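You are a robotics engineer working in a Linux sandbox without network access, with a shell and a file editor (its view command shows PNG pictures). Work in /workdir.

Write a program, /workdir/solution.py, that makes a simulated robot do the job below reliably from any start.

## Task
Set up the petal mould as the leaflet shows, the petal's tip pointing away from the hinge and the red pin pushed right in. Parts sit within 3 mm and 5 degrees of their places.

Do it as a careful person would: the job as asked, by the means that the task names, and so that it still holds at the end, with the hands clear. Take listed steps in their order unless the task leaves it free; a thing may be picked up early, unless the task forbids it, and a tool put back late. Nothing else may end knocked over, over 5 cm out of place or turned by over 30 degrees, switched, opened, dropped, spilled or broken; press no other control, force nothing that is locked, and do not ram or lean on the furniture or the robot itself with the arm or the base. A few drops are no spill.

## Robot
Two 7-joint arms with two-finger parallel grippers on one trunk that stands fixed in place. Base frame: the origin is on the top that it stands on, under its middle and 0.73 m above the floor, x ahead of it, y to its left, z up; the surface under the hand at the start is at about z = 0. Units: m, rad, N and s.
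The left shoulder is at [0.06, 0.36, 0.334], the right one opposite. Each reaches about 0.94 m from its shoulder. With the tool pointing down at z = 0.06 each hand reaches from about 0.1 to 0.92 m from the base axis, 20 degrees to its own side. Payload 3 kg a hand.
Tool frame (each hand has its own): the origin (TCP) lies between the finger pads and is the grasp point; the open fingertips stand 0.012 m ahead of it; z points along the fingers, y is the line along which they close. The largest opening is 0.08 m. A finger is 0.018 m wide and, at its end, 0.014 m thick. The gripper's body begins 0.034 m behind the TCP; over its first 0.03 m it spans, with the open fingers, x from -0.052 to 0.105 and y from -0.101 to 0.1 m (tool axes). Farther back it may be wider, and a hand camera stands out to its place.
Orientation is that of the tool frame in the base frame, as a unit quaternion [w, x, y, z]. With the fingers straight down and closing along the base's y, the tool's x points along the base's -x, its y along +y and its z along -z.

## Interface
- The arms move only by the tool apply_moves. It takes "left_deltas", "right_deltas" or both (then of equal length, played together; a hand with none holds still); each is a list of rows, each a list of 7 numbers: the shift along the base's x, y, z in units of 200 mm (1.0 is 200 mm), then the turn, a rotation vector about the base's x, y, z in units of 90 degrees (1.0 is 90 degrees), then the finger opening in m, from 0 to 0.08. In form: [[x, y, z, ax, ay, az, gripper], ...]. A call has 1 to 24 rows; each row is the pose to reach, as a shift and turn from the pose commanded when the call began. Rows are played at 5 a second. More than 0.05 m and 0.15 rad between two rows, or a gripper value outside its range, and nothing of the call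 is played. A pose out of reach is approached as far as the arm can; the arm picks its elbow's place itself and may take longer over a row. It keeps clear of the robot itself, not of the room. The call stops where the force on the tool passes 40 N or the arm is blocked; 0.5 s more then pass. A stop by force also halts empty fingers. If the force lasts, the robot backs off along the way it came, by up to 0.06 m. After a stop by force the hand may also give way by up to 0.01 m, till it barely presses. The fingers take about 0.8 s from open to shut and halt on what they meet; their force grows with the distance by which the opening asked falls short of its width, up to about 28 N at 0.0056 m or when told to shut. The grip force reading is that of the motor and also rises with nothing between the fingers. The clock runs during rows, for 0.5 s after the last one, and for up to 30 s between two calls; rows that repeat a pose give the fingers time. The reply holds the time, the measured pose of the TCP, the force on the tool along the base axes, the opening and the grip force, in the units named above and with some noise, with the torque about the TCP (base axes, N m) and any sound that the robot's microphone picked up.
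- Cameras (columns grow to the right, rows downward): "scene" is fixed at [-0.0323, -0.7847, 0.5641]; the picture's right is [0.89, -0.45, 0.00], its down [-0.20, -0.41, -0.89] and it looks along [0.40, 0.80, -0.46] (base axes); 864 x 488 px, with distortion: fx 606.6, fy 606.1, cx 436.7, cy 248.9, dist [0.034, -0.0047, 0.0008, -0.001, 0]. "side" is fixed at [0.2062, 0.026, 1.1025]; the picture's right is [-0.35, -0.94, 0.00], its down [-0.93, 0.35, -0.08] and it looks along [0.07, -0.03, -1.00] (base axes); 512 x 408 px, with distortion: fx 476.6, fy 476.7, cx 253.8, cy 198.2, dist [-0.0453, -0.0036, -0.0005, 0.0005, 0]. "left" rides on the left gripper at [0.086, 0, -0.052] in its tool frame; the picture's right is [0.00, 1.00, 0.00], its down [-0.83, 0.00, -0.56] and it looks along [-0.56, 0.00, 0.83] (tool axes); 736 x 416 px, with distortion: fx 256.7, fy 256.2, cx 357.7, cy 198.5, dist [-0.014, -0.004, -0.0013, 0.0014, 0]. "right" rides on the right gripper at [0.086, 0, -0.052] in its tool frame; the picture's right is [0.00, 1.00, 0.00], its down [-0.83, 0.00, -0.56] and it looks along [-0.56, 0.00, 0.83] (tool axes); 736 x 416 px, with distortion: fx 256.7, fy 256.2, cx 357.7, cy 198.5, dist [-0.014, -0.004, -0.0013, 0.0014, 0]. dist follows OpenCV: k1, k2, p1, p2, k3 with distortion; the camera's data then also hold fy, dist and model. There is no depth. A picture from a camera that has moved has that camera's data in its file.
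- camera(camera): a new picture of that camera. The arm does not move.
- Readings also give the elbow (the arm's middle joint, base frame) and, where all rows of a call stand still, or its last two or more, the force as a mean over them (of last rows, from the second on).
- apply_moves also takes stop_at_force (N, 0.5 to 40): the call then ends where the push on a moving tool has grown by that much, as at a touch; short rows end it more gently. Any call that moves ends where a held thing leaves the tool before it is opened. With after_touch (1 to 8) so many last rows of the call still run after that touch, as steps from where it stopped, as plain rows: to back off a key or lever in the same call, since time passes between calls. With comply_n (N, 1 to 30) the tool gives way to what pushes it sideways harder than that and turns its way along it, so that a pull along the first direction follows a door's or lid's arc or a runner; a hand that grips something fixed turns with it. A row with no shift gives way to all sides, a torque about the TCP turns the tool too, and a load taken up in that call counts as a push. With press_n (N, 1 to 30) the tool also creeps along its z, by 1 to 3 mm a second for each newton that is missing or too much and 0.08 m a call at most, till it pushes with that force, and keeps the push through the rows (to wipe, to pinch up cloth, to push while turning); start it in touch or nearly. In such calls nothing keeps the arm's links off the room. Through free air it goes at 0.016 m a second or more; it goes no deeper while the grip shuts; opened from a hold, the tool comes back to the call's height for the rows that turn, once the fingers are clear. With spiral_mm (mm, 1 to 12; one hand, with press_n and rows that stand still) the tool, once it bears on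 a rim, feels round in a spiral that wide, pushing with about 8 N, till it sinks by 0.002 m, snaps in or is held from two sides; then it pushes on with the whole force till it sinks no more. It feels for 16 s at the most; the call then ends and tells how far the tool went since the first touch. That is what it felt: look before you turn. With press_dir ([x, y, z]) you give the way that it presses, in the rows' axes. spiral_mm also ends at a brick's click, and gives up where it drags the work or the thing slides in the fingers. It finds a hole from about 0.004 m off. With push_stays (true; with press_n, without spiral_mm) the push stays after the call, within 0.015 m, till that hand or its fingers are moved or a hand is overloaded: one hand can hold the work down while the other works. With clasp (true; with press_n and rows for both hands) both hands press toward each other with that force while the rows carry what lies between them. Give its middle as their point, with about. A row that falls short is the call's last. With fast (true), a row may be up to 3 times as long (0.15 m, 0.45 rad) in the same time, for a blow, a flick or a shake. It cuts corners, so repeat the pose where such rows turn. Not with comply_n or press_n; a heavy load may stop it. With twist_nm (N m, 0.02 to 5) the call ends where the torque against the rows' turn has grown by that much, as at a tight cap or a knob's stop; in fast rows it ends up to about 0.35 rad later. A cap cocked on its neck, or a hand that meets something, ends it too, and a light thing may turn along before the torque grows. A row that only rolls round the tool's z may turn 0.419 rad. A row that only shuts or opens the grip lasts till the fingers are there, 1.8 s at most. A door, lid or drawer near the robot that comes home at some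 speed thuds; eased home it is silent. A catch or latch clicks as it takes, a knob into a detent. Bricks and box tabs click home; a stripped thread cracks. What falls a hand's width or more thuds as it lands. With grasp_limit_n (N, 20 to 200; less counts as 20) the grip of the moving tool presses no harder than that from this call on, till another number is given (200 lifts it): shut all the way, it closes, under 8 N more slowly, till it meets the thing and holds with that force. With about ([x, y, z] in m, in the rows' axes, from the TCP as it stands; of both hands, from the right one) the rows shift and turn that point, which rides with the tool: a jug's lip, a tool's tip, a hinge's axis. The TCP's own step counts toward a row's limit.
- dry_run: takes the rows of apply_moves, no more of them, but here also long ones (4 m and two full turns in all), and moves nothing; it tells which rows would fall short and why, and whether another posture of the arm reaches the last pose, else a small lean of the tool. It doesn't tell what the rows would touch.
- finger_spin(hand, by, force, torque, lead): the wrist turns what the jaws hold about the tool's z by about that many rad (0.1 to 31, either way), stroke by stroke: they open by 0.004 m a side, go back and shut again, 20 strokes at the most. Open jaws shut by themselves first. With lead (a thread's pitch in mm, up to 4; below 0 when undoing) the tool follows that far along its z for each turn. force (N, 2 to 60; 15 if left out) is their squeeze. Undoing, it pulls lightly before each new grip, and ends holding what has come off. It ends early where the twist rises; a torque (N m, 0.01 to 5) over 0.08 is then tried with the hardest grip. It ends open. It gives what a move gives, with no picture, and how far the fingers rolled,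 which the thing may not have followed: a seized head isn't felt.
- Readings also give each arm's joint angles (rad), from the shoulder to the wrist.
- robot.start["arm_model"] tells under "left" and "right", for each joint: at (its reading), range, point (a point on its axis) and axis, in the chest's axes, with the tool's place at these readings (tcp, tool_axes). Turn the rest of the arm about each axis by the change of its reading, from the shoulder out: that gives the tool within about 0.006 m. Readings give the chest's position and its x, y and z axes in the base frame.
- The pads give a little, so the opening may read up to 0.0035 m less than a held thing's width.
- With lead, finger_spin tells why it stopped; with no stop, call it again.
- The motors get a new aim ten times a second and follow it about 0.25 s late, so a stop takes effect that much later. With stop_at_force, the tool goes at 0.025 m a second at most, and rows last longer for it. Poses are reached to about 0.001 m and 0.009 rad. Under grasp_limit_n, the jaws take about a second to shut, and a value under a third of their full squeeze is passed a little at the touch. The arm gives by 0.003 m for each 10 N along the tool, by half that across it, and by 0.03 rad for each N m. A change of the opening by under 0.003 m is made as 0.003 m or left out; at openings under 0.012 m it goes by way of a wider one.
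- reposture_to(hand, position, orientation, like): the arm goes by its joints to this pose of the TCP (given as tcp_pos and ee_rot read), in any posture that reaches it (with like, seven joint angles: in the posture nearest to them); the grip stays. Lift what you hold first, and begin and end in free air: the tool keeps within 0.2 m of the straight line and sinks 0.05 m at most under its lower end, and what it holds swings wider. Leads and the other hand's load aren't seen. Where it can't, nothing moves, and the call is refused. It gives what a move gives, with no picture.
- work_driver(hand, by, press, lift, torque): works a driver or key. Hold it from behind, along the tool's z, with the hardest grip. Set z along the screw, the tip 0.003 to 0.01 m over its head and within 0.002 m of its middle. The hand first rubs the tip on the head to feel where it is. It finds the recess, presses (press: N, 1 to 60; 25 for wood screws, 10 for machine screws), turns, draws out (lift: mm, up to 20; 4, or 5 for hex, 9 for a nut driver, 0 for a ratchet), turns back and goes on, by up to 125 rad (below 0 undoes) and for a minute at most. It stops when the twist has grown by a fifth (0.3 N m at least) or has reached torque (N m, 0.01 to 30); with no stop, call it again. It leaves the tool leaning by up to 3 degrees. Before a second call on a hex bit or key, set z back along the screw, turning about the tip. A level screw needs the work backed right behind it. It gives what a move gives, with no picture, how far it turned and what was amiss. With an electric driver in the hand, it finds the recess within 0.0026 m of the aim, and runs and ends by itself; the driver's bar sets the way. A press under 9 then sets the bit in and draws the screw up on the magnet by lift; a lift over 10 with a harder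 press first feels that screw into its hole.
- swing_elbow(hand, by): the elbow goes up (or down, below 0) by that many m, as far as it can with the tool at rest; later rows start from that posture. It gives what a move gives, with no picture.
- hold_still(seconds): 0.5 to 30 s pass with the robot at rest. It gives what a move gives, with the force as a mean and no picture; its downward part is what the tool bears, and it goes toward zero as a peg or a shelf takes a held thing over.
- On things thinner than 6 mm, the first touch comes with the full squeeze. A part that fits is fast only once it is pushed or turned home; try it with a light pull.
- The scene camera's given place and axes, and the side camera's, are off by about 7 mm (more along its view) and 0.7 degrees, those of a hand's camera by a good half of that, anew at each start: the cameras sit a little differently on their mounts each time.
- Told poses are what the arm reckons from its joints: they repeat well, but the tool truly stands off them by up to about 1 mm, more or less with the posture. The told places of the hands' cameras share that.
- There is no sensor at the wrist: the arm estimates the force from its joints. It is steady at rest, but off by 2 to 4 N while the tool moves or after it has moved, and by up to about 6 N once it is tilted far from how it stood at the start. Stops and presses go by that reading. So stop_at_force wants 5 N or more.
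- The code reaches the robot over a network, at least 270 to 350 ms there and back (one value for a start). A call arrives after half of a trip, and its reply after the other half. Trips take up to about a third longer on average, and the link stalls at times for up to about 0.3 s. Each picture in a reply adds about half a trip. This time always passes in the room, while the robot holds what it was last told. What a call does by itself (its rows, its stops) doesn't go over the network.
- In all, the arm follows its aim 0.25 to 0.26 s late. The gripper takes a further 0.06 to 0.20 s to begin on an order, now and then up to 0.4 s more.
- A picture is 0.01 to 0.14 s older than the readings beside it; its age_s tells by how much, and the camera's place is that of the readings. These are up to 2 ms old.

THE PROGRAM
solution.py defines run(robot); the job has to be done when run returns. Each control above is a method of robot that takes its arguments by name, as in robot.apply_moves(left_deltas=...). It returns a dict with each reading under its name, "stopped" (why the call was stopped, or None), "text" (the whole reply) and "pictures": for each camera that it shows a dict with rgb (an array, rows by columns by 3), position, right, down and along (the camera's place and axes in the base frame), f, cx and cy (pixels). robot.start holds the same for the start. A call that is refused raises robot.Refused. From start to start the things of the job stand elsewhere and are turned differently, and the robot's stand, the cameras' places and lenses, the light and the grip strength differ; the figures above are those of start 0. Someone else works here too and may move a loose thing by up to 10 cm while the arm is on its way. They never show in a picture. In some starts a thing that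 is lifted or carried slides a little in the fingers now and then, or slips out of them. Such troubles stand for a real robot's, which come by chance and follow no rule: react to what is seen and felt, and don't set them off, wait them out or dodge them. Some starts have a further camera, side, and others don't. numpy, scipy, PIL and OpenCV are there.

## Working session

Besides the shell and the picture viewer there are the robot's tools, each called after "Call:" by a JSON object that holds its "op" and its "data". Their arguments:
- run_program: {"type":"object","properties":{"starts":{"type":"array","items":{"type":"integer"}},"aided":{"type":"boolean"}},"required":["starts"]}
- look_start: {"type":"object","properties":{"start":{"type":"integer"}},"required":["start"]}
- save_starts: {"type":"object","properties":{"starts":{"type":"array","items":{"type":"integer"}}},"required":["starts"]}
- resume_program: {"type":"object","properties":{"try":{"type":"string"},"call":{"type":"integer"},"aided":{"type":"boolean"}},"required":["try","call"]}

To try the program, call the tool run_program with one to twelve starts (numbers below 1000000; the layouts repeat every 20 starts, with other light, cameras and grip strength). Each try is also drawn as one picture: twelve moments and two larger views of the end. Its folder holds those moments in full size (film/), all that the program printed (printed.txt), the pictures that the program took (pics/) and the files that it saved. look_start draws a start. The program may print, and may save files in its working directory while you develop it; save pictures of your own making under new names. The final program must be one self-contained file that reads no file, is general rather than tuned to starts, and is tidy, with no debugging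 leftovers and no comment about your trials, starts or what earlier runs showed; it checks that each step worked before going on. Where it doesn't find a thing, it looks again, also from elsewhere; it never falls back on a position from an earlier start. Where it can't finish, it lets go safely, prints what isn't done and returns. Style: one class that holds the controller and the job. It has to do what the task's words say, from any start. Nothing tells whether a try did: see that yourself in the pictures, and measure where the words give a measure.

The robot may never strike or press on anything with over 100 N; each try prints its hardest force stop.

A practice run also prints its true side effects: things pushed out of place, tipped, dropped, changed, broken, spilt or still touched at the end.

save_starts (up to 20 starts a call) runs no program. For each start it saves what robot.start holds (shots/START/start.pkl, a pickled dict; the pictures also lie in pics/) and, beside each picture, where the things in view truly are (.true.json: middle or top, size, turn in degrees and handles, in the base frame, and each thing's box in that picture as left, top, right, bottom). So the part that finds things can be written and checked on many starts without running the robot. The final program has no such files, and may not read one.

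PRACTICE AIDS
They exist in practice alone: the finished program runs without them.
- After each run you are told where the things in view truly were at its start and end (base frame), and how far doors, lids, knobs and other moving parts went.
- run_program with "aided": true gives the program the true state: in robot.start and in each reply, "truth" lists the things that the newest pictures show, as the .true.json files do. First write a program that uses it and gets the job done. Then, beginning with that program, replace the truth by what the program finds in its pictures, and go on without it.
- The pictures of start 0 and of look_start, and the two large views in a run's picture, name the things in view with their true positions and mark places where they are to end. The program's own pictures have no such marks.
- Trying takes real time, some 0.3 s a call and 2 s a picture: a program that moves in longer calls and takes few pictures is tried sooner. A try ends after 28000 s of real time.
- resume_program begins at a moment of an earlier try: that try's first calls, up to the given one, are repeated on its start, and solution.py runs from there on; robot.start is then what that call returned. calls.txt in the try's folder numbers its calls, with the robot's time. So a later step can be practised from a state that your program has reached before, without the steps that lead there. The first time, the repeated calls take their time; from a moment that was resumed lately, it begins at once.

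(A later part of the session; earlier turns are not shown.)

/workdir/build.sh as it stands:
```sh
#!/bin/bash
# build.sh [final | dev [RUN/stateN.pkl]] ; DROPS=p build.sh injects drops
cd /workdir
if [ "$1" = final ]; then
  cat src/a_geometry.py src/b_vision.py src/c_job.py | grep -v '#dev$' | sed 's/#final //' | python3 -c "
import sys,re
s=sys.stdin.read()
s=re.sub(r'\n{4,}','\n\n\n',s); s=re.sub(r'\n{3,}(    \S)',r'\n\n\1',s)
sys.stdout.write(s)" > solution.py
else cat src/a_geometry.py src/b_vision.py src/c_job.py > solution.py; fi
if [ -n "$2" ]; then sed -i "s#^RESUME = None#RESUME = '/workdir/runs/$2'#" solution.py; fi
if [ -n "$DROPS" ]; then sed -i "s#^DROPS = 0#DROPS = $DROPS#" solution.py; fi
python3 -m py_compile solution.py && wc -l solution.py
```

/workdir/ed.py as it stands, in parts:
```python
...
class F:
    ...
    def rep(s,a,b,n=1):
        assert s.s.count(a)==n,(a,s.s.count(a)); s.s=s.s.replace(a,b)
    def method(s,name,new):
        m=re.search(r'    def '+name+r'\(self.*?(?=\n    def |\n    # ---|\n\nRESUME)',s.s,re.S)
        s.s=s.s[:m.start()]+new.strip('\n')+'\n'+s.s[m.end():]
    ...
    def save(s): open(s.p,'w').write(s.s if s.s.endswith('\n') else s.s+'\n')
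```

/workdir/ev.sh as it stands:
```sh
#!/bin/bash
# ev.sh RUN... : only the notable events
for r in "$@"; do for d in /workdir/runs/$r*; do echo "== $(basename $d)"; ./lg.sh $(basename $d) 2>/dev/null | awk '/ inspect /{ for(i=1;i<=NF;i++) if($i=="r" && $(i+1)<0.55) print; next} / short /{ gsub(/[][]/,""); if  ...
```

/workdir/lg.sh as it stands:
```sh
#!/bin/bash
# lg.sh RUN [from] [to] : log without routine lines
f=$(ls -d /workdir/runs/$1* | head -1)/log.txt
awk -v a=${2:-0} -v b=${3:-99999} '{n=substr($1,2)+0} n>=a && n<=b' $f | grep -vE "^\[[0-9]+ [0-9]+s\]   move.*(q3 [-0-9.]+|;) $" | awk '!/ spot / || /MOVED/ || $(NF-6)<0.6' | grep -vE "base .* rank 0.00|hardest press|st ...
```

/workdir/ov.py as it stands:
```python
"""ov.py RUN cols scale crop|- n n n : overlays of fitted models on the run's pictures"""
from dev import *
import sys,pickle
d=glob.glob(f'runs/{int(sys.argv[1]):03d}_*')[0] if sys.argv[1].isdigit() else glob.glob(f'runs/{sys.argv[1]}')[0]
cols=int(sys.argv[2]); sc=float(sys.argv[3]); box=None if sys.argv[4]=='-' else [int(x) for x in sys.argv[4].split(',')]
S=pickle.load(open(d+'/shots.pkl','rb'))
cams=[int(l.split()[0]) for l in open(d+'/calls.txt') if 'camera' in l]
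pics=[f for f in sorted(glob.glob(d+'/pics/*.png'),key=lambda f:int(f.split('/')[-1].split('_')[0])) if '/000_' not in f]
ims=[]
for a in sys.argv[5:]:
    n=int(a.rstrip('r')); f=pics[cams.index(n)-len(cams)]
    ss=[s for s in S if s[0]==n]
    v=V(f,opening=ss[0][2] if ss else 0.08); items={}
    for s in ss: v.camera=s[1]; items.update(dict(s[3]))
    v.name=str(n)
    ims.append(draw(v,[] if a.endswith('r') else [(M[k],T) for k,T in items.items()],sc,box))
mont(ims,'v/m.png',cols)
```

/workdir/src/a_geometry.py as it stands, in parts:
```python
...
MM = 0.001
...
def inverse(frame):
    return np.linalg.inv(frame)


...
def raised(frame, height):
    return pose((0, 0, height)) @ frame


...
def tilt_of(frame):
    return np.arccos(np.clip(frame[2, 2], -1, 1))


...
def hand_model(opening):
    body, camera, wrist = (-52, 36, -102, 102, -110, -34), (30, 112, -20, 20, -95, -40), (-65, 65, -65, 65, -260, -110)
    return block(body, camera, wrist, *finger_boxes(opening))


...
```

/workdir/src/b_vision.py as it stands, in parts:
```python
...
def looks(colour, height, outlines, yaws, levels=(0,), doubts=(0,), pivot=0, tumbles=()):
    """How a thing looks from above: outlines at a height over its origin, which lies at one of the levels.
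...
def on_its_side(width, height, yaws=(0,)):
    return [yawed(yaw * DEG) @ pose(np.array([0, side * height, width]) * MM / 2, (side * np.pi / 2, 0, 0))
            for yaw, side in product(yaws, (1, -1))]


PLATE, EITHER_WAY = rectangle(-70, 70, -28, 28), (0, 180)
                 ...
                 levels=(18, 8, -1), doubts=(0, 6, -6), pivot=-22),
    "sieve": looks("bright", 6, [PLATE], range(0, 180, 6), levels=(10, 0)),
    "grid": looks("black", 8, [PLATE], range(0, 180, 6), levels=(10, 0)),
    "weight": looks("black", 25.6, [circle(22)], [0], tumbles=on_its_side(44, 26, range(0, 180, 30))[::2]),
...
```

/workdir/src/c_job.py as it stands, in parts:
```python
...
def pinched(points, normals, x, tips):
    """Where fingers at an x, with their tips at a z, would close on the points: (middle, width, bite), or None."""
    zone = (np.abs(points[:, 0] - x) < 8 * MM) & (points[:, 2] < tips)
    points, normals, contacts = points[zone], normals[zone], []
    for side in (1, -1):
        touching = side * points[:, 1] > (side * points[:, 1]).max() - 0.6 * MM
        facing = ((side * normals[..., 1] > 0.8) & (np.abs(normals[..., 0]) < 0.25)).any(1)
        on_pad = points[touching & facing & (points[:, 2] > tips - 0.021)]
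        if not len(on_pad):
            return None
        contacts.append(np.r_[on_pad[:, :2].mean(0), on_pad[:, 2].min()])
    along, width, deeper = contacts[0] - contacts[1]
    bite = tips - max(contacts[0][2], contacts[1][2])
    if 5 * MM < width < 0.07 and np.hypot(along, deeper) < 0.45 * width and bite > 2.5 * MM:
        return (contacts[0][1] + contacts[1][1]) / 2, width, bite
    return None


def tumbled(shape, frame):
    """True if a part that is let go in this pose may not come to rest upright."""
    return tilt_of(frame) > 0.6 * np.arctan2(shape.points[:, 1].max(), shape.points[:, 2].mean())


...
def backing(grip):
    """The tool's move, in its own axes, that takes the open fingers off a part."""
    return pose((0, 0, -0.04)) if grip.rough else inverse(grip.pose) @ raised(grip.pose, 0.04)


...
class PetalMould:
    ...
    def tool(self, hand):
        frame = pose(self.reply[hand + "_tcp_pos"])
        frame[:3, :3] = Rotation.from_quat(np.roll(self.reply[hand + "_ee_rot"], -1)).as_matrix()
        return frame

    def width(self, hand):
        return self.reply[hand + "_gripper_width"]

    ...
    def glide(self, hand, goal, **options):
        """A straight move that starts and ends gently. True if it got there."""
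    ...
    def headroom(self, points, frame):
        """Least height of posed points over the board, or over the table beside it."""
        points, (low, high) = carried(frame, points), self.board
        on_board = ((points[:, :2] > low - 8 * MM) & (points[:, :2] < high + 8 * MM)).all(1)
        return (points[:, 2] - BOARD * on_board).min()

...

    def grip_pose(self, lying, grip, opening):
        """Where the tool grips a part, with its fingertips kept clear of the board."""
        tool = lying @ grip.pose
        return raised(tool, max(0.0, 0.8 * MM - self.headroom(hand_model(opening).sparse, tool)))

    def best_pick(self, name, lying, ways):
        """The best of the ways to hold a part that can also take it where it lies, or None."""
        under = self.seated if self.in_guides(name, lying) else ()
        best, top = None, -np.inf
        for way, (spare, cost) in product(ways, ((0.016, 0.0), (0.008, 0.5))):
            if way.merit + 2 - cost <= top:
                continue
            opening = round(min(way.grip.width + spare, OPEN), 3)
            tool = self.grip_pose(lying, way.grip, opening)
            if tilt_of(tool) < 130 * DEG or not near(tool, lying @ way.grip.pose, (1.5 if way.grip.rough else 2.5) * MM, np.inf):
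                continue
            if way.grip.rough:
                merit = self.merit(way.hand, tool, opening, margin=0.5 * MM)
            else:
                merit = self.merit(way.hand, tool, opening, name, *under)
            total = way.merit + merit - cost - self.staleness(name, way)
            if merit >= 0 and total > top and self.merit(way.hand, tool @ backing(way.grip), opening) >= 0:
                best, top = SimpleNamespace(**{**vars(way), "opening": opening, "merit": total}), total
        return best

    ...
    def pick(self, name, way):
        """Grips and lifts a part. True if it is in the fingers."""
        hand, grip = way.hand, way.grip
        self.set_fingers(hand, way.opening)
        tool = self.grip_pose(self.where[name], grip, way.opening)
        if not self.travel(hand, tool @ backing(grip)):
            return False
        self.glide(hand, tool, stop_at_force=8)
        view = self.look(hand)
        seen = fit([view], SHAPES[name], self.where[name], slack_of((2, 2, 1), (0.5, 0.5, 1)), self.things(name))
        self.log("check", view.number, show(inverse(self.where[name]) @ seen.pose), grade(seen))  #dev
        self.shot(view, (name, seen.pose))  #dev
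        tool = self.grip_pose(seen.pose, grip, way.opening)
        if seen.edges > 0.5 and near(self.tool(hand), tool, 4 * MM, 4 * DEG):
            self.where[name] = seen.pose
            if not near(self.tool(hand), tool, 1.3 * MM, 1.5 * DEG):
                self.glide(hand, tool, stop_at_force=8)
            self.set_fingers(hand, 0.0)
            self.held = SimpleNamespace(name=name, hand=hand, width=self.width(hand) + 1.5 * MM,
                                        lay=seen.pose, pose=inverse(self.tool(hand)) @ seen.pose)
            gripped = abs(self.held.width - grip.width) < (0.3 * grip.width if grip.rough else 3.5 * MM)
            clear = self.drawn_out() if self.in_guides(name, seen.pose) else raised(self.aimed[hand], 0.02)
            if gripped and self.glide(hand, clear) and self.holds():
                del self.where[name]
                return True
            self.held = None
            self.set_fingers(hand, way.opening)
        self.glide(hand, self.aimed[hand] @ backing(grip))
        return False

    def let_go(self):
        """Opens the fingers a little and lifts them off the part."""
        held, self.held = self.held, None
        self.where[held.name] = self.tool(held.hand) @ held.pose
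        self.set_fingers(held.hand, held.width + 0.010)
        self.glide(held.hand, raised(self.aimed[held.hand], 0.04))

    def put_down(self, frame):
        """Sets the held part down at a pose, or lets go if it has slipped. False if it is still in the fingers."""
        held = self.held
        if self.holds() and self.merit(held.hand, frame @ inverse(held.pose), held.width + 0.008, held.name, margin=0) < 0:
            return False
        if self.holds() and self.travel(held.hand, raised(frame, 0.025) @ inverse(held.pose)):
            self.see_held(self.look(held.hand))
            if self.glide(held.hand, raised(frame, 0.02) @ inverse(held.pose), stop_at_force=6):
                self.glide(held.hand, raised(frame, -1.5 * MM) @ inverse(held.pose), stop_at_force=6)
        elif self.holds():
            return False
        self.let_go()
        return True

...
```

```bash
cd /workdir && ./ev.sh 028_start96 028_start92 028_start93 | head -120
```

```text
== 028_start96
35 NOTE dropping grid
42 spot grid [362,407,18,0,0,86] r 0.86 M
83 NOTE dropping sieve
91 spot sieve [363,-97,19,0,0,89] r 0.77 M
91 spot weight [364,-47,9,0,0,0] r 0.46 e 0.99 c 0.70 s 0.20 
110 short 4.3 0.5 0.1
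121 short 4.7 0.2 0.4
132 short 4.8 0.2 0.2
133 NOTE put aside sieve [262,-92,10,1,-0,150]
139 move right 4 [239,-80,22,173,-45,3] w 0.0552 force on the tool passed its limit at 40 N (the 
185 NOTE dropping deckle
192 spot deckle [391,310,32,-16,4,-29] r 0.49 M
196 spot deckle [391,305,24,-33,8,-28] r 0.72 M
206 aside deckle [442,147,9,0,0,60]
260 NOTE dropping plunger
268 spot plunger [387,230,8,0,0,60] r 0.89 M
308 aside lever [462,-172,9,0,0,120]
333 NOTE dropping lever
341 spot lever [376,104,9,0,0,-109] r 0.93 M
341 NOTE study lever
349 NOTE drag lever [ 47. -16.   0.]
398 NOTE dropping pin
406 spot pin [443,41,8,0,0,21] r 0.62 M
406 NOTE study pin
411 spot pin [439,29,26,4,-14,10] r 0.69 M
421 way pin right [-14,0,0,3,-160,-25] 0.034 1.48 ROUGH
433 aside pin False
433 NOTE put aside pin [442,-12,23,-7,-15,29]
446 spot pin [447,-5,7,-0,3,29] r 0.71 M
446 NOTE study pin
451 spot pin [443,-10,16,-6,5,31] r 0.56 M
489 pinched 0.0537 38.8
== 028_start92
34 NOTE dropping grid
42 spot grid [365,319,18,0,0,89] r 0.88 M
107 NOTE dropping deckle
115 spot deckle [478,330,9,0,0,-123] r 0.87 M
155 NOTE dropping plunger
163 spot plunger [356,30,9,0,0,-95] r 0.83 M
190 NOTE study lever
204 aside lever [435,-212,9,0,0,120]
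204 NOTE dropping lever
212 spot lever [440,-205,8,0,0,102] r 0.93 M
254 NOTE dropping pin
262 spot pin [213,134,27,0,0,-8] r 0.34 M
262 spot pin [213,134,27,0,0,-8] r 0.34 M
262 NOTE looking for pin
265 NOTE study pin
271 spot pin [200,130,22,9,-11,2] r 0.60 M
283 aside pin False
283 NOTE put aside pin [415,67,18,0,-0,0]
301 way pin left [-9,-1,4,-167,1,-9] 0.034 1.62 ROUGH
315 aside pin False
315 NOTE put aside pin [415,67,17,0,0,180]
330 spot pin [406,57,25,-16,-3,176] r 0.59 M
334 spot pin [411,66,17,0,0,-179] r 0.57 M
375 NOTE dropping weight
384 spot weight [367,-40,9,0,0,-51] r 0.89 M
== 028_start93
60 NOTE dropping sieve
68 spot sieve [360,-217,19,0,0,90] r 0.92 M
104 aside deckle [480,347,9,0,0,-90]
127 NOTE dropping deckle
135 spot plunger [437,2,8,0,0,-51] r 0.85 M
135 spot deckle [416,179,9,0,0,-78] r 0.84 M
201 NOTE dropping lever
209 spot lever [440,-304,8,0,0,102] r 0.95 M
248 NOTE dropping pin
256 spot pin [402,-75,27,0,0,-112] r 0.68 M
256 NOTE study pin
260 spot pin [405,-70,15,2,14,-110] r 0.49 M
260 way pin right [-3,-1,7,-170,1,-13] 0.024 0.81 ROUGH
268 way pin right [-24,5,14,124,121,27] 0.037 0.36 ROUGH
274 way pin right [4,-1,3,-165,1,-11] 0.023 1.14 ROUGH
286 NOTE study pin
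293 way pin left [-2,-1,11,1,165,10] 0.024 0.37 ROUGH
305 aside pin False
305 NOTE put aside pin [420,-112,17,0,0,30]
361 NOTE dropping weight
369 spot weight [359,-42,9,0,0,3] r 0.88 M
```

```bash
cd /workdir && ./ev.sh 028_start95 028_start97 | head -90; cat runs/028_start96/printed.txt | tail -8; ls runs/028_start96
```

```text
== 028_start95
33 NOTE dropping grid
41 spot grid [360,302,18,0,0,88] r 0.90 M
69 spot deckle [472,378,9,0,0,-119] r 0.90 M
79 NOTE dropping sieve
87 spot sieve [360,-196,17,-5,4,89] r 0.80 M
124 NOTE dropping deckle
132 spot deckle [453,324,8,0,0,-115] r 0.91 M
171 NOTE dropping plunger
179 spot plunger [385,97,8,0,0,161] r 0.85 M
224 NOTE dropping lever
232 spot lever [375,-97,34,68,57,72] r 0.53 M
232 NOTE study lever
236 spot lever [395,-99,31,74,-70,-77] r 0.81 M
241 NOTE drag lever [-33.  23.   0.]
251 spot lever [368,-70,9,0,0,-87] r 0.68 M
255 spot lever [358,-90,16,-69,67,-68] r 0.80 M
255 way lever right [93,-6,39,-84,-84,-58] 0.024 1.02 ROUGH
259 spot lever [366,-97,22,-21,21,-86] r 0.45 M
263 check [0,-1,-1,0,-0,-0] r 0.00 e 0.38 c 0.00 s 0.74
269 spot lever [358,-94,15,-71,67,-69] r 0.80 M
269 NOTE study lever
273 spot lever [358,-90,16,67,69,71] r 0.62 M
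273 way lever right [-16,11,10,-0,-128,126] 0.036 1.43 ROUGH
283 aside lever False
283 NOTE put aside lever [350,-152,17,88,-0,0]
296 spot lever [349,-172,15,-0,125,128] r 0.85 M
296 NOTE study lever
301 spot lever [386,-152,16,89,0,-0] r 0.52 M
305 spot lever [349,-172,16,-0,127,127] r 0.84 M
305 NOTE drag lever [-52. -30.   0.]
316 NOTE study lever
320 way lever left [93,9,40,84,-83,58] 0.024 -0.89 ROUGH
326 spot lever [302,-177,16,-0,126,-127] r 0.58 M
331 spot lever [303,-197,17,0,-125,-128] r 0.81 M
331 NOTE study lever
337 way lever left [93,9,40,83,-83,58] 0.024 -0.88 ROUGH
343 spot lever [303,-177,16,-0,126,-127] r 0.58 M
348 spot lever [303,-198,18,0,-125,-128] r 0.80 M
348 NOTE study lever
352 spot lever [286,-177,16,-0,126,-127] r 0.57 M
356 spot lever [286,-197,15,0,-127,-127] r 0.47 M
356 NOTE drag lever [-43.  25.   0.]
367 spot lever [280,-190,16,0,-125,-128] r 0.81 M
367 NOTE study lever
371 way lever left [93,12,34,84,-83,58] 0.024 -1.45 ROUGH
382 aside lever False
382 NOTE put aside lever [350,-132,11,0,23,178]
434 NOTE dropping pin
442 spot pin [450,-69,27,0,0,2] r 0.82 M
453 move right 4 [425,-70,50,-179,-2,0] w 0.0 held thing left the tool
471 move right 4 [419,-70,51,179,-0,0] w 0.0 held thing left the tool
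519 NOTE dropping weight
== 028_start97
35 NOTE dropping grid
43 spot grid [360,268,15,4,-6,89] r 0.83 M
47 spot grid [360,290,20,6,-6,89] r 0.62 M
52 spot grid [360,269,17,6,-6,89] r 0.83 M
92 NOTE dropping sieve
100 spot sieve [361,-195,18,-6,5,90] r 0.82 M
138 NOTE dropping deckle
146 spot deckle [475,323,9,0,0,21] r 0.72 M
146 NOTE study deckle
164 aside deckle [457,327,9,0,0,60]
212 check [-0,-0,0,0,0,0] r 0.00 e 0.01 c 0.00 s 0.71
218 spot plunger [411,208,9,0,0,87] r 0.84 M
229 NOTE dropping plunger
237 spot plunger [384,132,8,0,0,11] r 0.85 M
303 NOTE dropping pin
311 spot pin [449,-70,27,0,0,-0] r 0.69 M
353 NOTE dropping weight
calls.txt
film
film.png
log.txt
pics
printed.txt
shots.pkl
solution.py
state146.pkl
state173.pkl
state192.pkl
state220.pkl
state24.pkl
state248.pkl
state268.pkl
state297.pkl
state321.pkl
state341.pkl
state360.pkl
state387.pkl
state406.pkl
state416.pkl
state42.pkl
state446.pkl
state455.pkl
state499.pkl
state71.pkl
state91.pkl
```

```bash
cd /workdir && ./lg.sh 028_start96 83 175 | cut -c1-150
```

```text
83 NOTE dropping sieve
84 move right 8 [359.2,-43.5,80.5,127.6,-126.8,0] err [8.5,-171.5,-21.9,0.1,-0.1,0] F [-0.3,-0.2,-0.9] w 0.0679 q [0.68,0.22,0.12,2.6,-0.08,0.33,-0.71
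88 reposture right [0.4,0.1,0.1,0.1,-0.1,0] q [0.48,-0.35,-0.01,2.55,0.12,1.18,0.4] ; 
91 spot sieve 91 [363.9,-97.6,19,0,0,89.2] r 0.77 e 0.79 c 1.00 s 0.89 MOVED
91 spot weight 90 [364.8,-47.4,9,0,0,0.5] r 0.46 e 0.99 c 0.70 s 0.20 
91 state saved
91 way sieve right [14,0,12.8,0,180,0] 0.072 3.86 
99 check [-0.2,-0.7,0.8,-0.6,-0.4,-0.9] r 0.47 e 0.59 c 0.83 s 0.79
103 held slid [-6.4,-0.8,-2.1,0.2,-1.8,0.1] r 0.67 e 0.76 c 0.97 s 0.70
103 base [275.7,134.8,9.1,0,0,-89.8] r 0.19 e 0.93 c 0.33 s 0.13
105 held slid [6.5,0.5,-1.4,-0.2,-1.3,-0.7] r 0.84 e 0.94 c 1.00 s 0.64
105 base [275.6,134.8,9,0,0,-89.9] r 0.31 e 0.92 c 0.70 s 0.05
105 off [-6.6,-0.3,8.8,0.6,-1.5,0.8]
107 held slid [0.2,0.6,0.2,0,-0.1,0] r 0.82 e 0.92 c 1.00 s 0.64
107 base [275.5,134.7,8.9,0,0,-89.9] r 0.32 e 0.95 c 0.70 s 0.05
107 off [-0.7,0.4,7.9,0.1,-0.3,0.3]
109 move right 4 [275.6,156.3,49.6,125.7,-124.6,3.4] err [0.3,0.4,5.3,-0.2,0,-0.1] F [-1.4,-0.4,1.3] w 0.0553 STOP row 4  force on the tool changed by
110 held slid [0,0,0.1,0,-0.2,0.1] r 0.82 e 0.97 c 0.95 s 0.64
110 base [275.4,135.1,8.8,0,0,-90] r 0.45 e 0.92 c 0.81 s 0.14
110 short [4.3 0.5 0.1]
114 held slid [-0.2,0.1,-0.4,0,0.1,-0.1] r 0.87 e 0.98 c 1.00 s 0.63
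114 base [275.5,135.1,9.1,0,0,-89.8] r 0.19 e 0.93 c 0.33 s 0.13
118 held slid [-0.1,-0.3,-0.1,0,0,0] r 0.82 e 0.92 c 1.00 s 0.64
118 base [275.7,135.1,9,0,0,-89.9] r 0.31 e 0.94 c 0.70 s 0.05
118 off [-0.4,-0.1,7.5,-0.1,0,0.2]
120 move right 4 [274.7,156,50,126.2,-124.4,3.4] err [-0.1,0,6,0,-0.1,0.2] F [0.8,1,1.4] w 0.0553 STOP row 4  force on the tool changed by as much as 
121 held slid [0.3,-0.2,0.5,0.1,-0.2,0.1] r 0.84 e 0.97 c 0.97 s 0.64
121 base [275.6,134.9,8.7,0,0,-90] r 0.44 e 0.92 c 0.79 s 0.14
121 short [4.7 0.2 0.4]
125 held slid [-0.3,0.4,-0.3,-0.1,0.1,-0.1] r 0.87 e 0.97 c 1.00 s 0.64
125 base [275.6,135.1,9,0,0,-89.8] r 0.19 e 0.94 c 0.33 s 0.13
129 held slid [0.2,0.1,0.1,0,0.1,-0.1] r 0.85 e 0.96 c 1.00 s 0.63
129 base [275.3,135.1,8.9,0,0,-89.9] r 0.31 e 0.94 c 0.70 s 0.05
129 off [-0.2,0.2,7.8,0,0.1,-0.3]
131 move right 4 [275.2,156,49.9,125.6,-125,3.4] err [-0.1,-0.3,5.7,0,-0.1,-0.3] F [-0.6,0.1,1.9] w 0.0552 STOP row 4  force on the tool changed by as
132 held slid [-0.1,0,-0.4,0,0,0] r 0.83 e 0.96 c 0.97 s 0.64
132 base [275.4,134.9,9.1,0,0,-90] r 0.43 e 0.93 c 0.75 s 0.14
132 short [4.8 0.2 0.2]
133 NOTE put aside sieve [262.5,-92.5,10.3,1.3,-0.5,150]
137 held slid [0,-0.1,0,-0.1,0.2,0.1] r 0.68 e 0.93 c 0.82 s 0.64
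139 move right 4 [239.7,-80.5,22.1,173.2,-45.5,3.8] err [-0.2,-0.6,4.8,-0.1,-0.2,0.1] F [-0.6,0.1,0] w 0.0552 STOP row 4  force on the tool passed its
143 reposture right [-0.1,0.3,0.1,0.1,0.1,0.1] q [0.47,-0.35,-0.01,2.54,0.12,1.18,0.4] ; 
146 state saved
146 way sieve right [0,0,12.8,180,0,0] 0.072 4.0 
154 check [-0.2,-0.1,-0.3,-0.2,0.2,0] r 0.88 e 0.89 c 0.99 s 1.00
159 held slid [0.8,-1,0,-0.2,0.1,-0.1] r 0.88 e 0.93 c 0.97 s 0.91
159 base [275.5,134.8,9,0,0,-89.9] r 0.40 e 0.87 c 0.67 s 0.22
161 held slid [0,0,0.2,-0.1,0,0] r 0.87 e 0.92 c 0.97 s 0.91
161 base [275.4,135.1,9.2,0,0,-89.8] r 0.43 e 0.89 c 0.70 s 0.23
161 off [0.8,0.1,7.8,-0.4,0.2,0]
164 held slid [-0.4,0.2,0,0,0,0] r 0.84 e 0.91 c 0.96 s 0.85
164 base [275.5,135.2,8.9,0,0,-89.9] r 0.59 e 0.83 c 1.00 s 0.26
164 short [-0.2  0.3  0.3]
169 base [275.7,135.1,9.1,0,0,-89.9] r 0.77 e 0.86 c 1.00 s 0.64
169 inspect sieve 169 [0.2,-0.2,0,0,0,0.1] r 0.90 e 0.93 c 0.97 s 1.00 [(0.9),(0.91)]
171 reposture right [-0.1,-0.1,0.5,-0.3,-0.1,0] q [0.48,-0.35,-0.02,2.55,0.12,1.18,0.4] ; 
173 state saved
173 way deckle left [26,0,17.5,0,-170,0] 0.072 3.52 
```

```bash
cd /workdir && ./lg.sh 028_start94 30 175 | grep -vE "reposture|state saved" | cut -c1-130 | head -70; python3 ov.py 028_start94 2 0.8 - 45 49 146 159
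```

```text
30 check [-0.2,-0.3,0.1,-0.1,-0.1,0] r 0.85 e 0.87 c 1.00 s 0.93
34 NOTE dropping grid
35 move left 6 [363.5,319.8,171.4,108.8,-136.4,10] err [6.1,145.5,-1.1,-7.2,6,77] F [-1.7,-0.2,-0.3] w 0.0694 q [0.18,-0.45,-0.1,3
41 spot grid 40 [408.9,281.9,19.9,-21.9,-20.1,86.7] r 0.80 e 0.90 c 1.00 s 1.00 MOVED
41 NOTE study grid
45 way grid left [-43.2,-0.3,4.5,-149.5,6.6,-26.2] 0.069 0.3 ROUGH
55 check [0.2,-0.8,0,0.5,0.1,0] r 0.82 e 0.88 c 1.00 s 0.78
63 NOTE study grid
67 way grid left [-50.8,-0.4,4.7,-149.4,6.7,-26.5] 0.069 0.32 ROUGH
77 check [0.2,-0.6,-0.2,0.4,0.2,0] r 0.80 e 0.86 c 1.00 s 0.74
85 NOTE study grid
90 way grid left [-50.7,-0.4,4.7,-149.6,6.7,-26.3] 0.069 -0.19 ROUGH
94 way grid left [57.8,0.2,3.7,7,-155.3,-39.2] 0.069 -0.57 ROUGH
104 check [-0.4,-0.5,0,0.4,-0.1,0] r 0.82 e 0.89 c 1.00 s 0.70
112 NOTE study grid
116 way grid left [-50.4,0,4.1,-149.8,6.6,-26.1] 0.069 -0.66 ROUGH
120 way grid left [57.8,0.2,3.7,7,-155.3,-39.1] 0.061 -0.79 ROUGH
130 check [0.1,-0.2,0.4,0.2,-0.3,0] r 0.18 e 0.87 c 0.21 s 0.99
138 NOTE study grid
142 way grid left [-54,-0.3,4.5,7.1,155.3,40.4] 0.069 -0.4 ROUGH
151 check [0.2,0.4,0.3,0.5,-0.6,0] r 0.16 e 0.83 c 0.19 s 1.00
159 spot grid 158 [406.2,290,19,0,0,78.2] r 0.06 e 0.20 c 0.28 s 0.97 
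159 spot grid 158 [647.9,249.5,82.5,24.7,7.8,162.7] r 0.16 e 0.40 c 0.87 s 1.00 MOVED
159 NOTE study grid
164 spot grid 164 [408.4,291.2,19.2,0,0,86.5] r 0.09 e 0.17 c 0.54 s 0.94 
164 way grid left [-46.4,-0.2,4.3,7,155.6,40.2] 0.069 -0.34 ROUGH
169 spot grid 169 [431.1,289.9,18.7,0,0,85.1] r 0.05 e 0.12 c 0.50 s 0.84 MOVED
173 spot grid 172 [416.2,289.5,19.1,0,0,85.5] r 0.03 e 0.20 c 0.14 s 0.93 
173 spot grid 172 [622,216.8,19,0,0,7.1] r 0.25 e 0.43 c 0.70 s 0.50 MOVED
173 NOTE study grid
```

View /workdir/v/m.png

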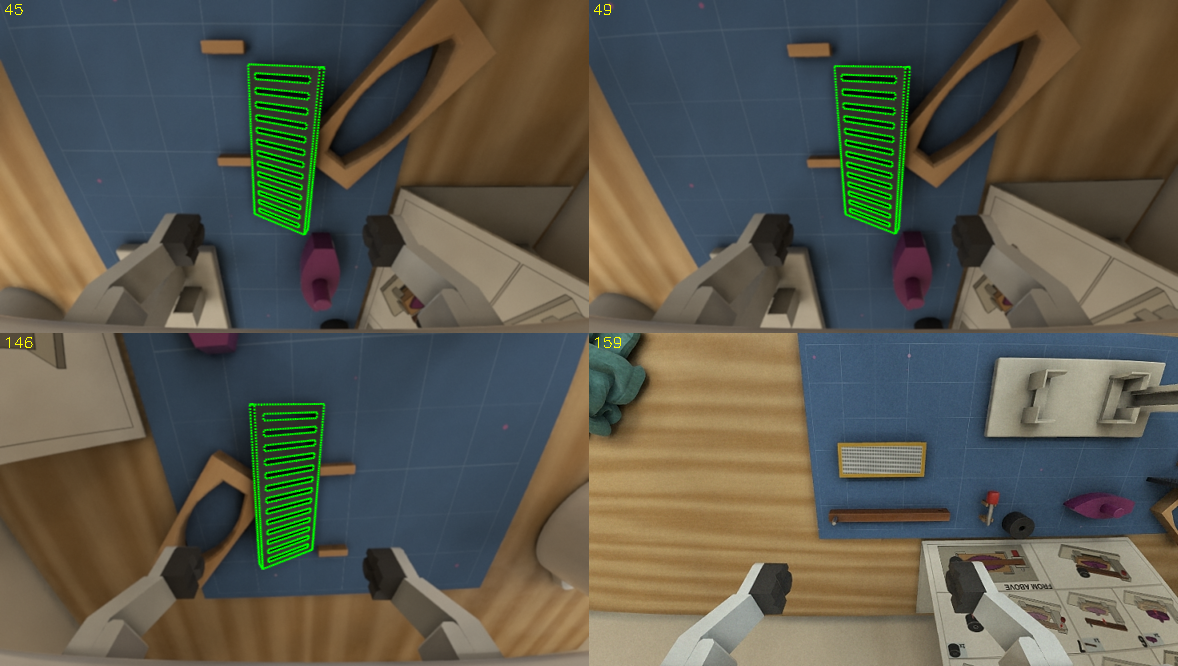

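```bash
cd /workdir && awk '{n=substr($1,2)+0} (n>=54 && n<=59)||(n>=104&&n<=108)||(n>=130&&n<=134)||(n>=151&&n<=155)' runs/028_start94/log.txt | sed -E 's/ q \[.*elbow[^;]*;/;/; s/, /,/g' | cut -c1-200; python3 ov.py 028_start94 2 0.8 - 55r 104r 151r 164r
```

```text
[54 189s]   move left 5 [405.7,239.1,25.5,-117.7,-115.5,-20.6] err [0.3,-0.2,0.1,-0.2,-0.1,0.2] F [-0.8,0.1,-1.2] w 0.069; 
[55 189s] check 55 [0.2,-0.8,-0.0,0.5,0.1,0.0] rank 0.82 e 0.88 c 1.00 s 0.78
[56 192s]   move left 1 [406.1,238.6,27.3,-118.2,-115.1,-20.3] err [0.7,-0.7,1.9,-0.4,0.2,-0.2] F [-1.6,1.3,5.8] w 0.0337; 
[57 194s]   move left 1 [406.2,238.0,28.8,-118.3,-115.3,-19.9] err [0.8,-1.3,3.4,-0.7,0.2,-0.2] F [0.0,-0.1,-1.0] w 0.0694; 
[58 196s]   move left 5 [405.5,226.2,62.8,-118.1,-114.9,-20.6] err [-0.5,1.4,-3.8,0.6,-0.1,-0.1] F [-0.6,0.9,-0.3] w 0.0694; 
[59 198s]   move left 8 [405.1,226.1,210.4,-118.1,-114.9,-20.6] err [-0.4,-0.1,0.4,0.0,0.0,0.0] F [-0.6,1.1,-2.2] w 0.0694; 
[104 300s] check 104 [-0.4,-0.5,0.0,0.4,-0.1,-0.0] rank 0.82 e 0.89 c 1.00 s 0.70
[105 302s]   move left 1 [406.2,345.8,25.2,115.7,-117.5,19.9] err [-0.4,-0.2,0.5,0.4,0.0,-0.3] F [-1.3,-0.5,2.5] w 0.0333; 
[106 304s]   move left 1 [406.3,345.8,24.2,115.7,-117.5,19.9] err [-0.3,-0.2,-0.5,0.4,0.0,-0.3] F [-0.7,-0.9,-2.2] w 0.0694; 
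[107 306s]   move left 5 [407.0,359.5,62.2,115.7,-117.5,19.9] err [0.2,-0.2,-0.1,0.4,0.0,-0.3] F [-0.3,0.0,-0.8] w 0.0694; 
[108 308s]   move left 8 [406.7,359.9,210.1,115.6,-117.1,20.2] err [-0.1,0.2,0.1,0.1,0.1,-0.2] F [0.3,-0.6,-1.5] w 0.0694; 
[130 360s] check 130 [0.1,-0.2,0.4,0.2,-0.3,-0.0] rank 0.18 e 0.87 c 0.21 s 0.99
[131 363s]   move left 1 [406.4,246.8,25.8,-117.0,116.7,20.3] err [0.3,0.5,0.4,-0.5,0.2,-0.2] F [0.6,0.6,3.5] w 0.0343; 
[132 364s]   move left 1 [406.4,246.6,24.8,-116.7,116.3,20.9] err [0.3,0.3,-0.6,0.0,0.3,-0.2] F [2.5,0.0,0.1] w 0.0694; 
[133 366s]   move left 5 [406.3,232.6,62.5,-116.8,116.3,20.9] err [0.1,0.0,-0.4,0.0,0.3,-0.1] F [-0.7,-0.9,-0.1] w 0.0694; 
[134 368s]   move left 8 [406.2,233.0,209.5,-116.8,116.3,20.9] err [0.0,0.4,-0.5,0.0,0.3,-0.1] F [0.1,0.2,-1.3] w 0.0694; 
[151 415s] check 151 [0.2,0.4,0.3,0.5,-0.6,-0.0] rank 0.16 e 0.83 c 0.19 s 1.00
[152 418s]   move left 1 [404.1,235.1,32.9,-112.5,120.4,19.7] err [0.3,-0.3,6.2,-0.4,0.4,-0.0] F [-4.9,1.9,21.5] w 0.0228; 
[153 420s]   move left 1 [404.8,234.9,32.8,-112.5,120.0,19.4] err [0.7,-0.2,-0.1,0.1,-0.4,0.1] F [0.4,0.0,-0.5] w 0.0694; 
[154 422s]   move left 5 [403.1,221.9,64.3,-112.2,119.9,19.7] err [-0.3,0.2,-6.3,0.4,-0.4,0.0] F [-0.1,0.4,-1.2] w 0.0694; 
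[155 424s]   move left 8 [403.0,222.0,210.1,-112.2,119.9,19.7] err [-0.1,0.1,0.1,0.0,0.0,0.0] F [0.8,-0.9,-2.6] w 0.0694; 
```

View /workdir/v/m.png

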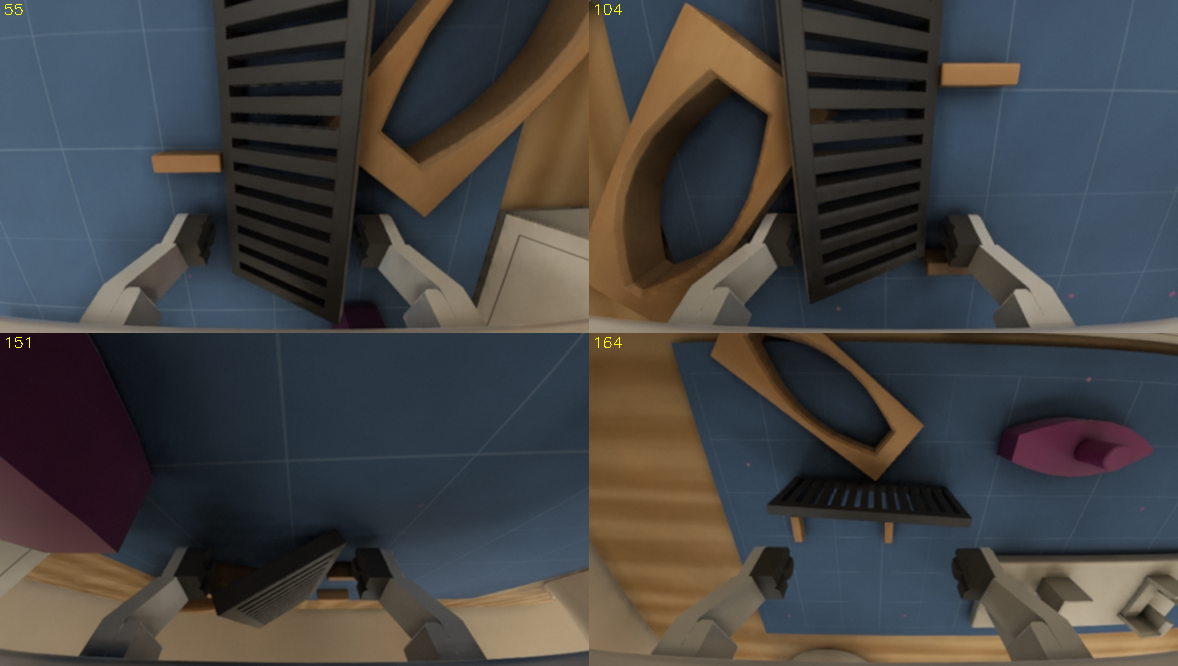

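```bash
cd /workdir && cat t_tum.py; cat t_see.py; cat t_dig.py | head -40; cat ed.py
```

```text
"""t_tum.py name count : plans for a part tumbled at random places"""
from t_dig import *
import t_plan
from multiprocessing import Pool
def one(a):
    n,i=a; j=t_plan.job(i%20); rng=np.random.default_rng(i)
    for m in SEATS:
        if m==n: break
        j.seated[m]=SEATS[m].pose; del j.where[m]
    old=j.where.pop(n)
    while True:
        s=rng.uniform(0,0.6); p=old[:2,3]*(1-s)+s*np.array([0.35,j.middle])+rng.normal(size=2)*0.02
        T=yawed(yaw_of(old)+rng.normal()*0.8,(*p,BOARD))@LOOKS[n].tumbles[rng.integers(len(LOOKS[n].tumbles))]
        T=raised(T,BOARD-lowest(M[n].sparse,T))
        if clearance(M[n],T,j.obstacles())>0.002: break
    j.where[n]=T; out=[]; done=[]; t=time.time()
    def approach(o,plan):
        w=plan(SIDES)
        if w is None: return None
        j.tried.append((o,w))
        if hasattr(w,'spin'): done.append(1); out.append('IN')
        elif w.drag is not None: out.append(f'drag {o}'); T=pose(w.drag)@j.where[o]; j.where[o]=T if tumbled(M[o],T) else flattened(T,(0,))
        elif w.spot is not None: out.append('aside '+o); j.where[o]=w.spot
        else:
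            t=j.where[o]@w.grip.pose; lay=j.where.pop(o); j.tool=lambda h: t if h==w.hand else j.station(h)
            held=SimpleNamespace(name=o,hand=w.hand,width=w.grip.width,lay=lay,pose=inverse(w.grip.pose))
            r=j.places_for(held)[0]; j.tool=j.station; t2=r@w.grip.pose
            out.append(f'rough {o} w{w.grip.width*1000:.0f} t{180-np.degrees(tilt_of(t)):.0f}>{180-np.degrees(tilt_of(t2)):.0f} rest{np.degrees(tilt_of(r)):.0f} m{w.merit:.1f}/{j.merit(w.hand,t2,w.grip.width+0.008,o):.1f}')
            j.where[o]=r if tumbled(M[o],r) else yawed(yaw_of(r),(*r[:2,3],BOARD-M[o].sparse[:,2].min()))
    j.approach=approach
    for k in range(5):
        j.bring(n,j.ways_in(n),False)
        if done: break
    return f'{i} {np.round(show(T))[[0,1,3]]} '+' | '.join(out)+f' {time.time()-t:.0f}s'
if __name__=='__main__':
    with Pool(2) as p:
        for s in p.imap(one,[(sys.argv[1],i) for i in range(int(sys.argv[2]))]): print(s,flush=True)
"""t_see.py RUN name state n1,n2 ... : search a part in saved views (stereo if joined by a comma)"""
from t_dig import *
run,name=sys.argv[1:3]; j=load(f'runs/{run}/state{sys.argv[3]}.pkl'); j.log=lambda *a: print(*[np.round(x) if isinstance(x,np.ndarray) else x for x in a]); j.shot=lambda *a: None
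S=pickle.load(open(f'runs/{run}/shots.pkl','rb')); ims=[]
for a in sys.argv[4:]:
    views=[]
    for n in map(int,a.split(',')):
        v,_=RV(run,n); v.number=n
        if not any(s[0]==n for s in S):
            hand=v.file
            v.camera=v.told@j.mount['left' if 'left' in hand else 'right']
        views.append(v)
    t=time.time(); last=j.where.get(name); j.spot(name,views,anywhere=last is None,together=True); print('   ',np.round(show(j.where[name])),'%.0fs'%(time.time()-t))
    ims+=[draw(v,[(M[name],j.where[name])],1) for v in views]
    if last is not None: j.where[name]=last
mont(ims,'v/m.png',2)
from dev import *
import sys
from t_plan import R
def load(f):
    j=PetalMould(R()); vars(j).update(pickle.load(open(f,'rb'))); j.tool=lambda h: j.station(h)
    j.stands={n:(STANDS[n],T) for n,(s,T) in j.stands.items()}
    return j
def desc(w,j,n):
    t=j.where[n]@w.grip.pose
    return f'{w.hand} tcp {np.round(t[:3,3]*1000)} head {np.degrees(yaw_of(t)):.0f} tilt {180-np.degrees(tilt_of(t)):.0f} w {w.grip.width*1000:.0f} o {w.opening*1000:.0f} m {w.merit:.1f}'+' ROUGH'*w.grip.rough
if __name__=='__main__':
  for a in sys.argv[1:]:
    f=a if a.endswith('pkl') else sorted(glob.glob(f'runs/{a}/state*.pkl'),key=lambda f:int(f.split('state')[1][:-4]))[-1]
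    j=load(f); n=[n for n in SEATS if n not in j.seated][0]; done=[]
    def approach(o,plan):
        w=plan(SIDES)
        if w is None: print('   study',o); return None
        s='   '+o+' '+desc(w,j,o)
        if hasattr(w,'spin'): done.append(1); s+=' IN'
        elif w.drag is not None: s+=f' DRAG {np.round(w.drag*1000)}'; j.where[o]=flattened(pose(w.drag)@j.where[o],(0,))
        elif w.spot is not None: s+=f' TO {np.round(show(w.spot))}'; j.where[o]=w.spot
        else: s+=' rest %.0f'%np.degrees(tilt_of(resting(M[o],w.grip.pose,w.grip.width))); j.where[o]=next(j.free_spots(o,j.where[o]))
        print(s,'%.0fs'%(time.time()-t))
    j.approach=approach
    print(f,n,np.round(show(j.where[n])))
    for k in range(6):
        t=time.time()
        try: j.bring(n,j.ways_in(n),False)
        except RuntimeError as e: print('   !!',e); break
        if done: break
import re
class F:
    def __init__(s,p): s.p='src/'+p; s.s=open(s.p).read()
    def rep(s,a,b,n=1):
        assert s.s.count(a)==n,(a,s.s.count(a)); s.s=s.s.replace(a,b)
    def method(s,name,new):
        m=re.search(r'    def '+name+r'\(self.*?(?=\n    def |\n    # ---|\n\nRESUME)',s.s,re.S)
        s.s=s.s[:m.start()]+new.strip('\n')+'\n'+s.s[m.end():]
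    def func(s,name,new):
        m=re.search(r'^def '+name+r'\(.*?(?=\n\n\n|\Z)',s.s,re.S|re.M)
        s.s=s.s[:m.start()]+new.strip('\n')+s.s[m.end():]
    def save(s): open(s.p,'w').write(s.s if s.s.endswith('\n') else s.s+'\n')
```

```bash
cd /workdir && cp -r src src_bak_0255 && python3 - <<'E'
from ed import F
f=F('c_job.py')
f.rep("np.hypot(along, deeper) < 0.45 * width and bite","np.hypot(along, deeper) < 3 * MM + 0.2 * width and bite")
f.rep("tilt_of(frame) > 0.6 * np.arctan2(","tilt_of(frame) > 0.7 * np.arctan2(")
f.save()
f=F('b_vision.py')
f.rep('''"sieve": looks("bright", 6, [PLATE], range(0, 180, 6), levels=(10, 0)),''','''"sieve": looks("bright", 6, [PLATE], range(0, 180, 6), levels=(10, 0), tumbles=on_its_side(56, 6)),''')
f.rep('''"grid": looks("black", 8, [PLATE], range(0, 180, 6), levels=(10, 0)),''','''"grid": looks("black", 8, [PLATE], range(0, 180, 6), levels=(10, 0), tumbles=on_its_side(56, 8)),''')
f.save()
E
./build.sh; ls runs/028_start94/*.pkl | tr '\n' ' '; timeout 500 python3 t_dig.py runs/028_start94/state41.pkl; for n in grid sieve deckle; do echo $n; timeout 150 python3 t_tum.py $n 4; done
```

```text
1764 solution.py
runs/028_start94/shots.pkl runs/028_start94/state112.pkl runs/028_start94/state138.pkl runs/028_start94/state159.pkl runs/028_start94/state173.pkl runs/028_start94/state186.pkl runs/028_start94/state198.pkl runs/028_start94/state211.pkl runs/028_start94/state22.pkl runs/028_start94/state224.pkl runs/028_start94/state236.pkl runs/028_start94/state249.pkl runs/028_start94/state262.pkl runs/028_start94/state274.pkl runs/028_start94/state41.pkl runs/028_start94/state63.pkl runs/028_start94/state85.pkl runs/028_start94/state41.pkl grid [409. 282.  20.  88.  27.]
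   study grid
   deckle left tcp [502. 345.  25.] head -129 tilt 0 w 56 o 72 m 3.7 TO [438. 407.   9.   0.   0.] 13s
   study grid
   grid left tcp [399. 282.  40.] head 178 tilt 7 w 30 o 30 m -0.4 DRAG [  9. -18.   0.] 2s
   grid left tcp [418. 238.  23.] head 88 tilt 10 w 56 o 72 m 3.0 IN 0s
grid
0 [ 379.  185. -122.] rough grid w8 t0>39 rest51 m1.8/1.6 | IN 9s
1 [ 379.  236. -150.] rough grid w8 t0>39 rest51 m1.8/2.0 | IN 8s
2 [ 375.  202. -105.] rough grid w8 t0>39 rest51 m1.8/2.0 | aside plunger 40s
3 [ 317.  262. -116.] rough grid w8 t20>51 rest39 m1.1/2.0 | drag grid | IN 18s
sieve
0 [ 360. -134.  -85.] rough sieve w6 t0>39 rest51 m1.8/1.2 | IN 5s
1 [ 378. -165. -150.] rough sieve w6 t0>39 rest51 m1.8/2.0 | IN 5s
2 [ 349. -116.  -77.] rough sieve w6 t0>39 rest51 m1.8/0.6 | IN 6s
3 [ 316. -288. -116.] rough sieve w6 t20>45 rest45 m1.6/2.0 | IN 6s
deckle
0 [452. 224. 153.] rough deckle w20 t0>45 rest45 m1.8/1.7 | IN 6s
1 [454. 271.  66.] rough deckle w20 t0>45 rest45 m1.8/2.0 | IN 6s
2 [ 492.  293. -151.] rough deckle w20 t0>45 rest45 m1.8/1.0 | IN 6s
3 [441. 314. 108.] rough deckle w20 t0>45 rest45 m1.8/1.1 | IN 6s
```

```bash
cd /workdir && python3 - <<'E'
from ed import F
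f=F('c_job.py')
f.rep('''self.held = SimpleNamespace(name=name, hand=hand, width=self.width(hand) + 1.5 * MM,
                                        lay=seen.pose, pose=inverse(self.tool(hand)) @ seen.pose)''','''self.held = SimpleNamespace(name=name, hand=hand, grip=grip, width=self.width(hand) + 1.5 * MM,
                                        lay=seen.pose, pose=inverse(self.tool(hand)) @ seen.pose)''')
f.rep('''self.glide(held.hand, raised(self.aimed[held.hand], 0.04))''','''self.glide(held.hand, self.aimed[held.hand] @ backing(held.grip))''')
f.rep('''"""Opens the fingers a little and lifts them off the part."""''','''"""Opens the fingers a little and takes them off the part."""''')
f.rep('''            if self.glide(held.hand, raised(frame, 0.02) @ inverse(held.pose), stop_at_force=6):
                self.glide(held.hand, raised(frame, -1.5 * MM) @ inverse(held.pose), stop_at_force=6)
''','''            tool = self.off_the_board(raised(frame, -1.5 * MM) @ inverse(held.pose), round(held.width, 3))
            if self.glide(held.hand, raised(tool, 0.02), stop_at_force=6):
                self.glide(held.hand, tool, stop_at_force=6)
''')
f.method('grip_pose','''
    def off_the_board(self, tool, opening):
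        """A tool pose, raised as far as it takes to keep the fingertips clear of the board."""
        return raised(tool, max(0.0, 0.8 * MM - self.headroom(hand_model(opening).sparse, tool)))
''')
f.rep("self.grip_pose(lying, way.grip, opening)","self.off_the_board(lying @ way.grip.pose, opening)")
f.rep("self.grip_pose(self.where[name], grip, way.opening)","self.off_the_board(self.where[name] @ grip.pose, way.opening)")
f.rep("self.grip_pose(seen.pose, grip, way.opening)","self.off_the_board(seen.pose @ grip.pose, way.opening)")
f.save()
E
./build.sh; grep -n grip_pose *.py | grep -v "^solution" | head; python3 t_see.py 028_start94 grid 138 158 163,164 169 172
```

```text
1764 solution.py
spot grid 158 [412. 290.  48.  83.  92.] rank 0.25 e 0.51 c 0.68 s 1.00 MOVED
    [410. 289.  20.  86.  26.] 11sTraceback (most recent call last):
  File "/workdir/t_see.py", line 8, in <module>
    v,_=RV(run,n); v.number=n
        ~~^^^^^^^
  File "/workdir/dev.py", line 40, in RV
    v=V(pics[cams.index(n)-len(cams)],opening=S[0][2] if S else 0.08); items={}
             ~~~~~~~~~~^^^
ValueError: 163 is not in list
```

```bash
cd /workdir && grep camera runs/028_start94/calls.txt | awk '{print $1}' | tr '\n' ' ' | cut -c1-400; echo; python3 t_see.py 028_start94 grid 138 162,164 167,169 172 158 2>&1 | tail -9
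```

```text
5 6 7 9 11 14 16 18 21 22 24 26 30 40 41 43 45 47 49 55 62 63 65 67 69 71 77 84 85 88 90 92 94 97 99 104 111 112 114 116 118 120 123 125 130 137 138 140 142 144 146 151 158 159 162 164 167 169 172 173 175 177 180 182 185 186 188 190 192 194 197 198 201 203 205 207 210 211 213 215 218 220 223 224 226 228 230 232 235 236 239 241 243 245 248 249 251 253 256 258 261 262 264 266 268 270 273 274 277 279

spot grid 164 [404. 291.  48.  86.  90.] rank 0.32 e 0.43 c 0.99 s 1.00 MOVED
    [410. 289.  20.  86.  26.] 21s
spot grid 169 [431. 290.  19.  85.   0.] rank 0.05 e 0.11 c 0.50 s 0.85 MOVED
    [410. 289.  20.  86.  26.] 16s
spot grid 172 [413. 290.  58.  86.  89.] rank 0.20 e 0.44 c 0.67 s 1.00 MOVED
    [410. 289.  20.  86.  26.] 11s
spot grid 158 [412. 290.  48.  83.  92.] rank 0.25 e 0.51 c 0.68 s 1.00 MOVED
    [410. 289.  20.  86.  26.] 11s
```

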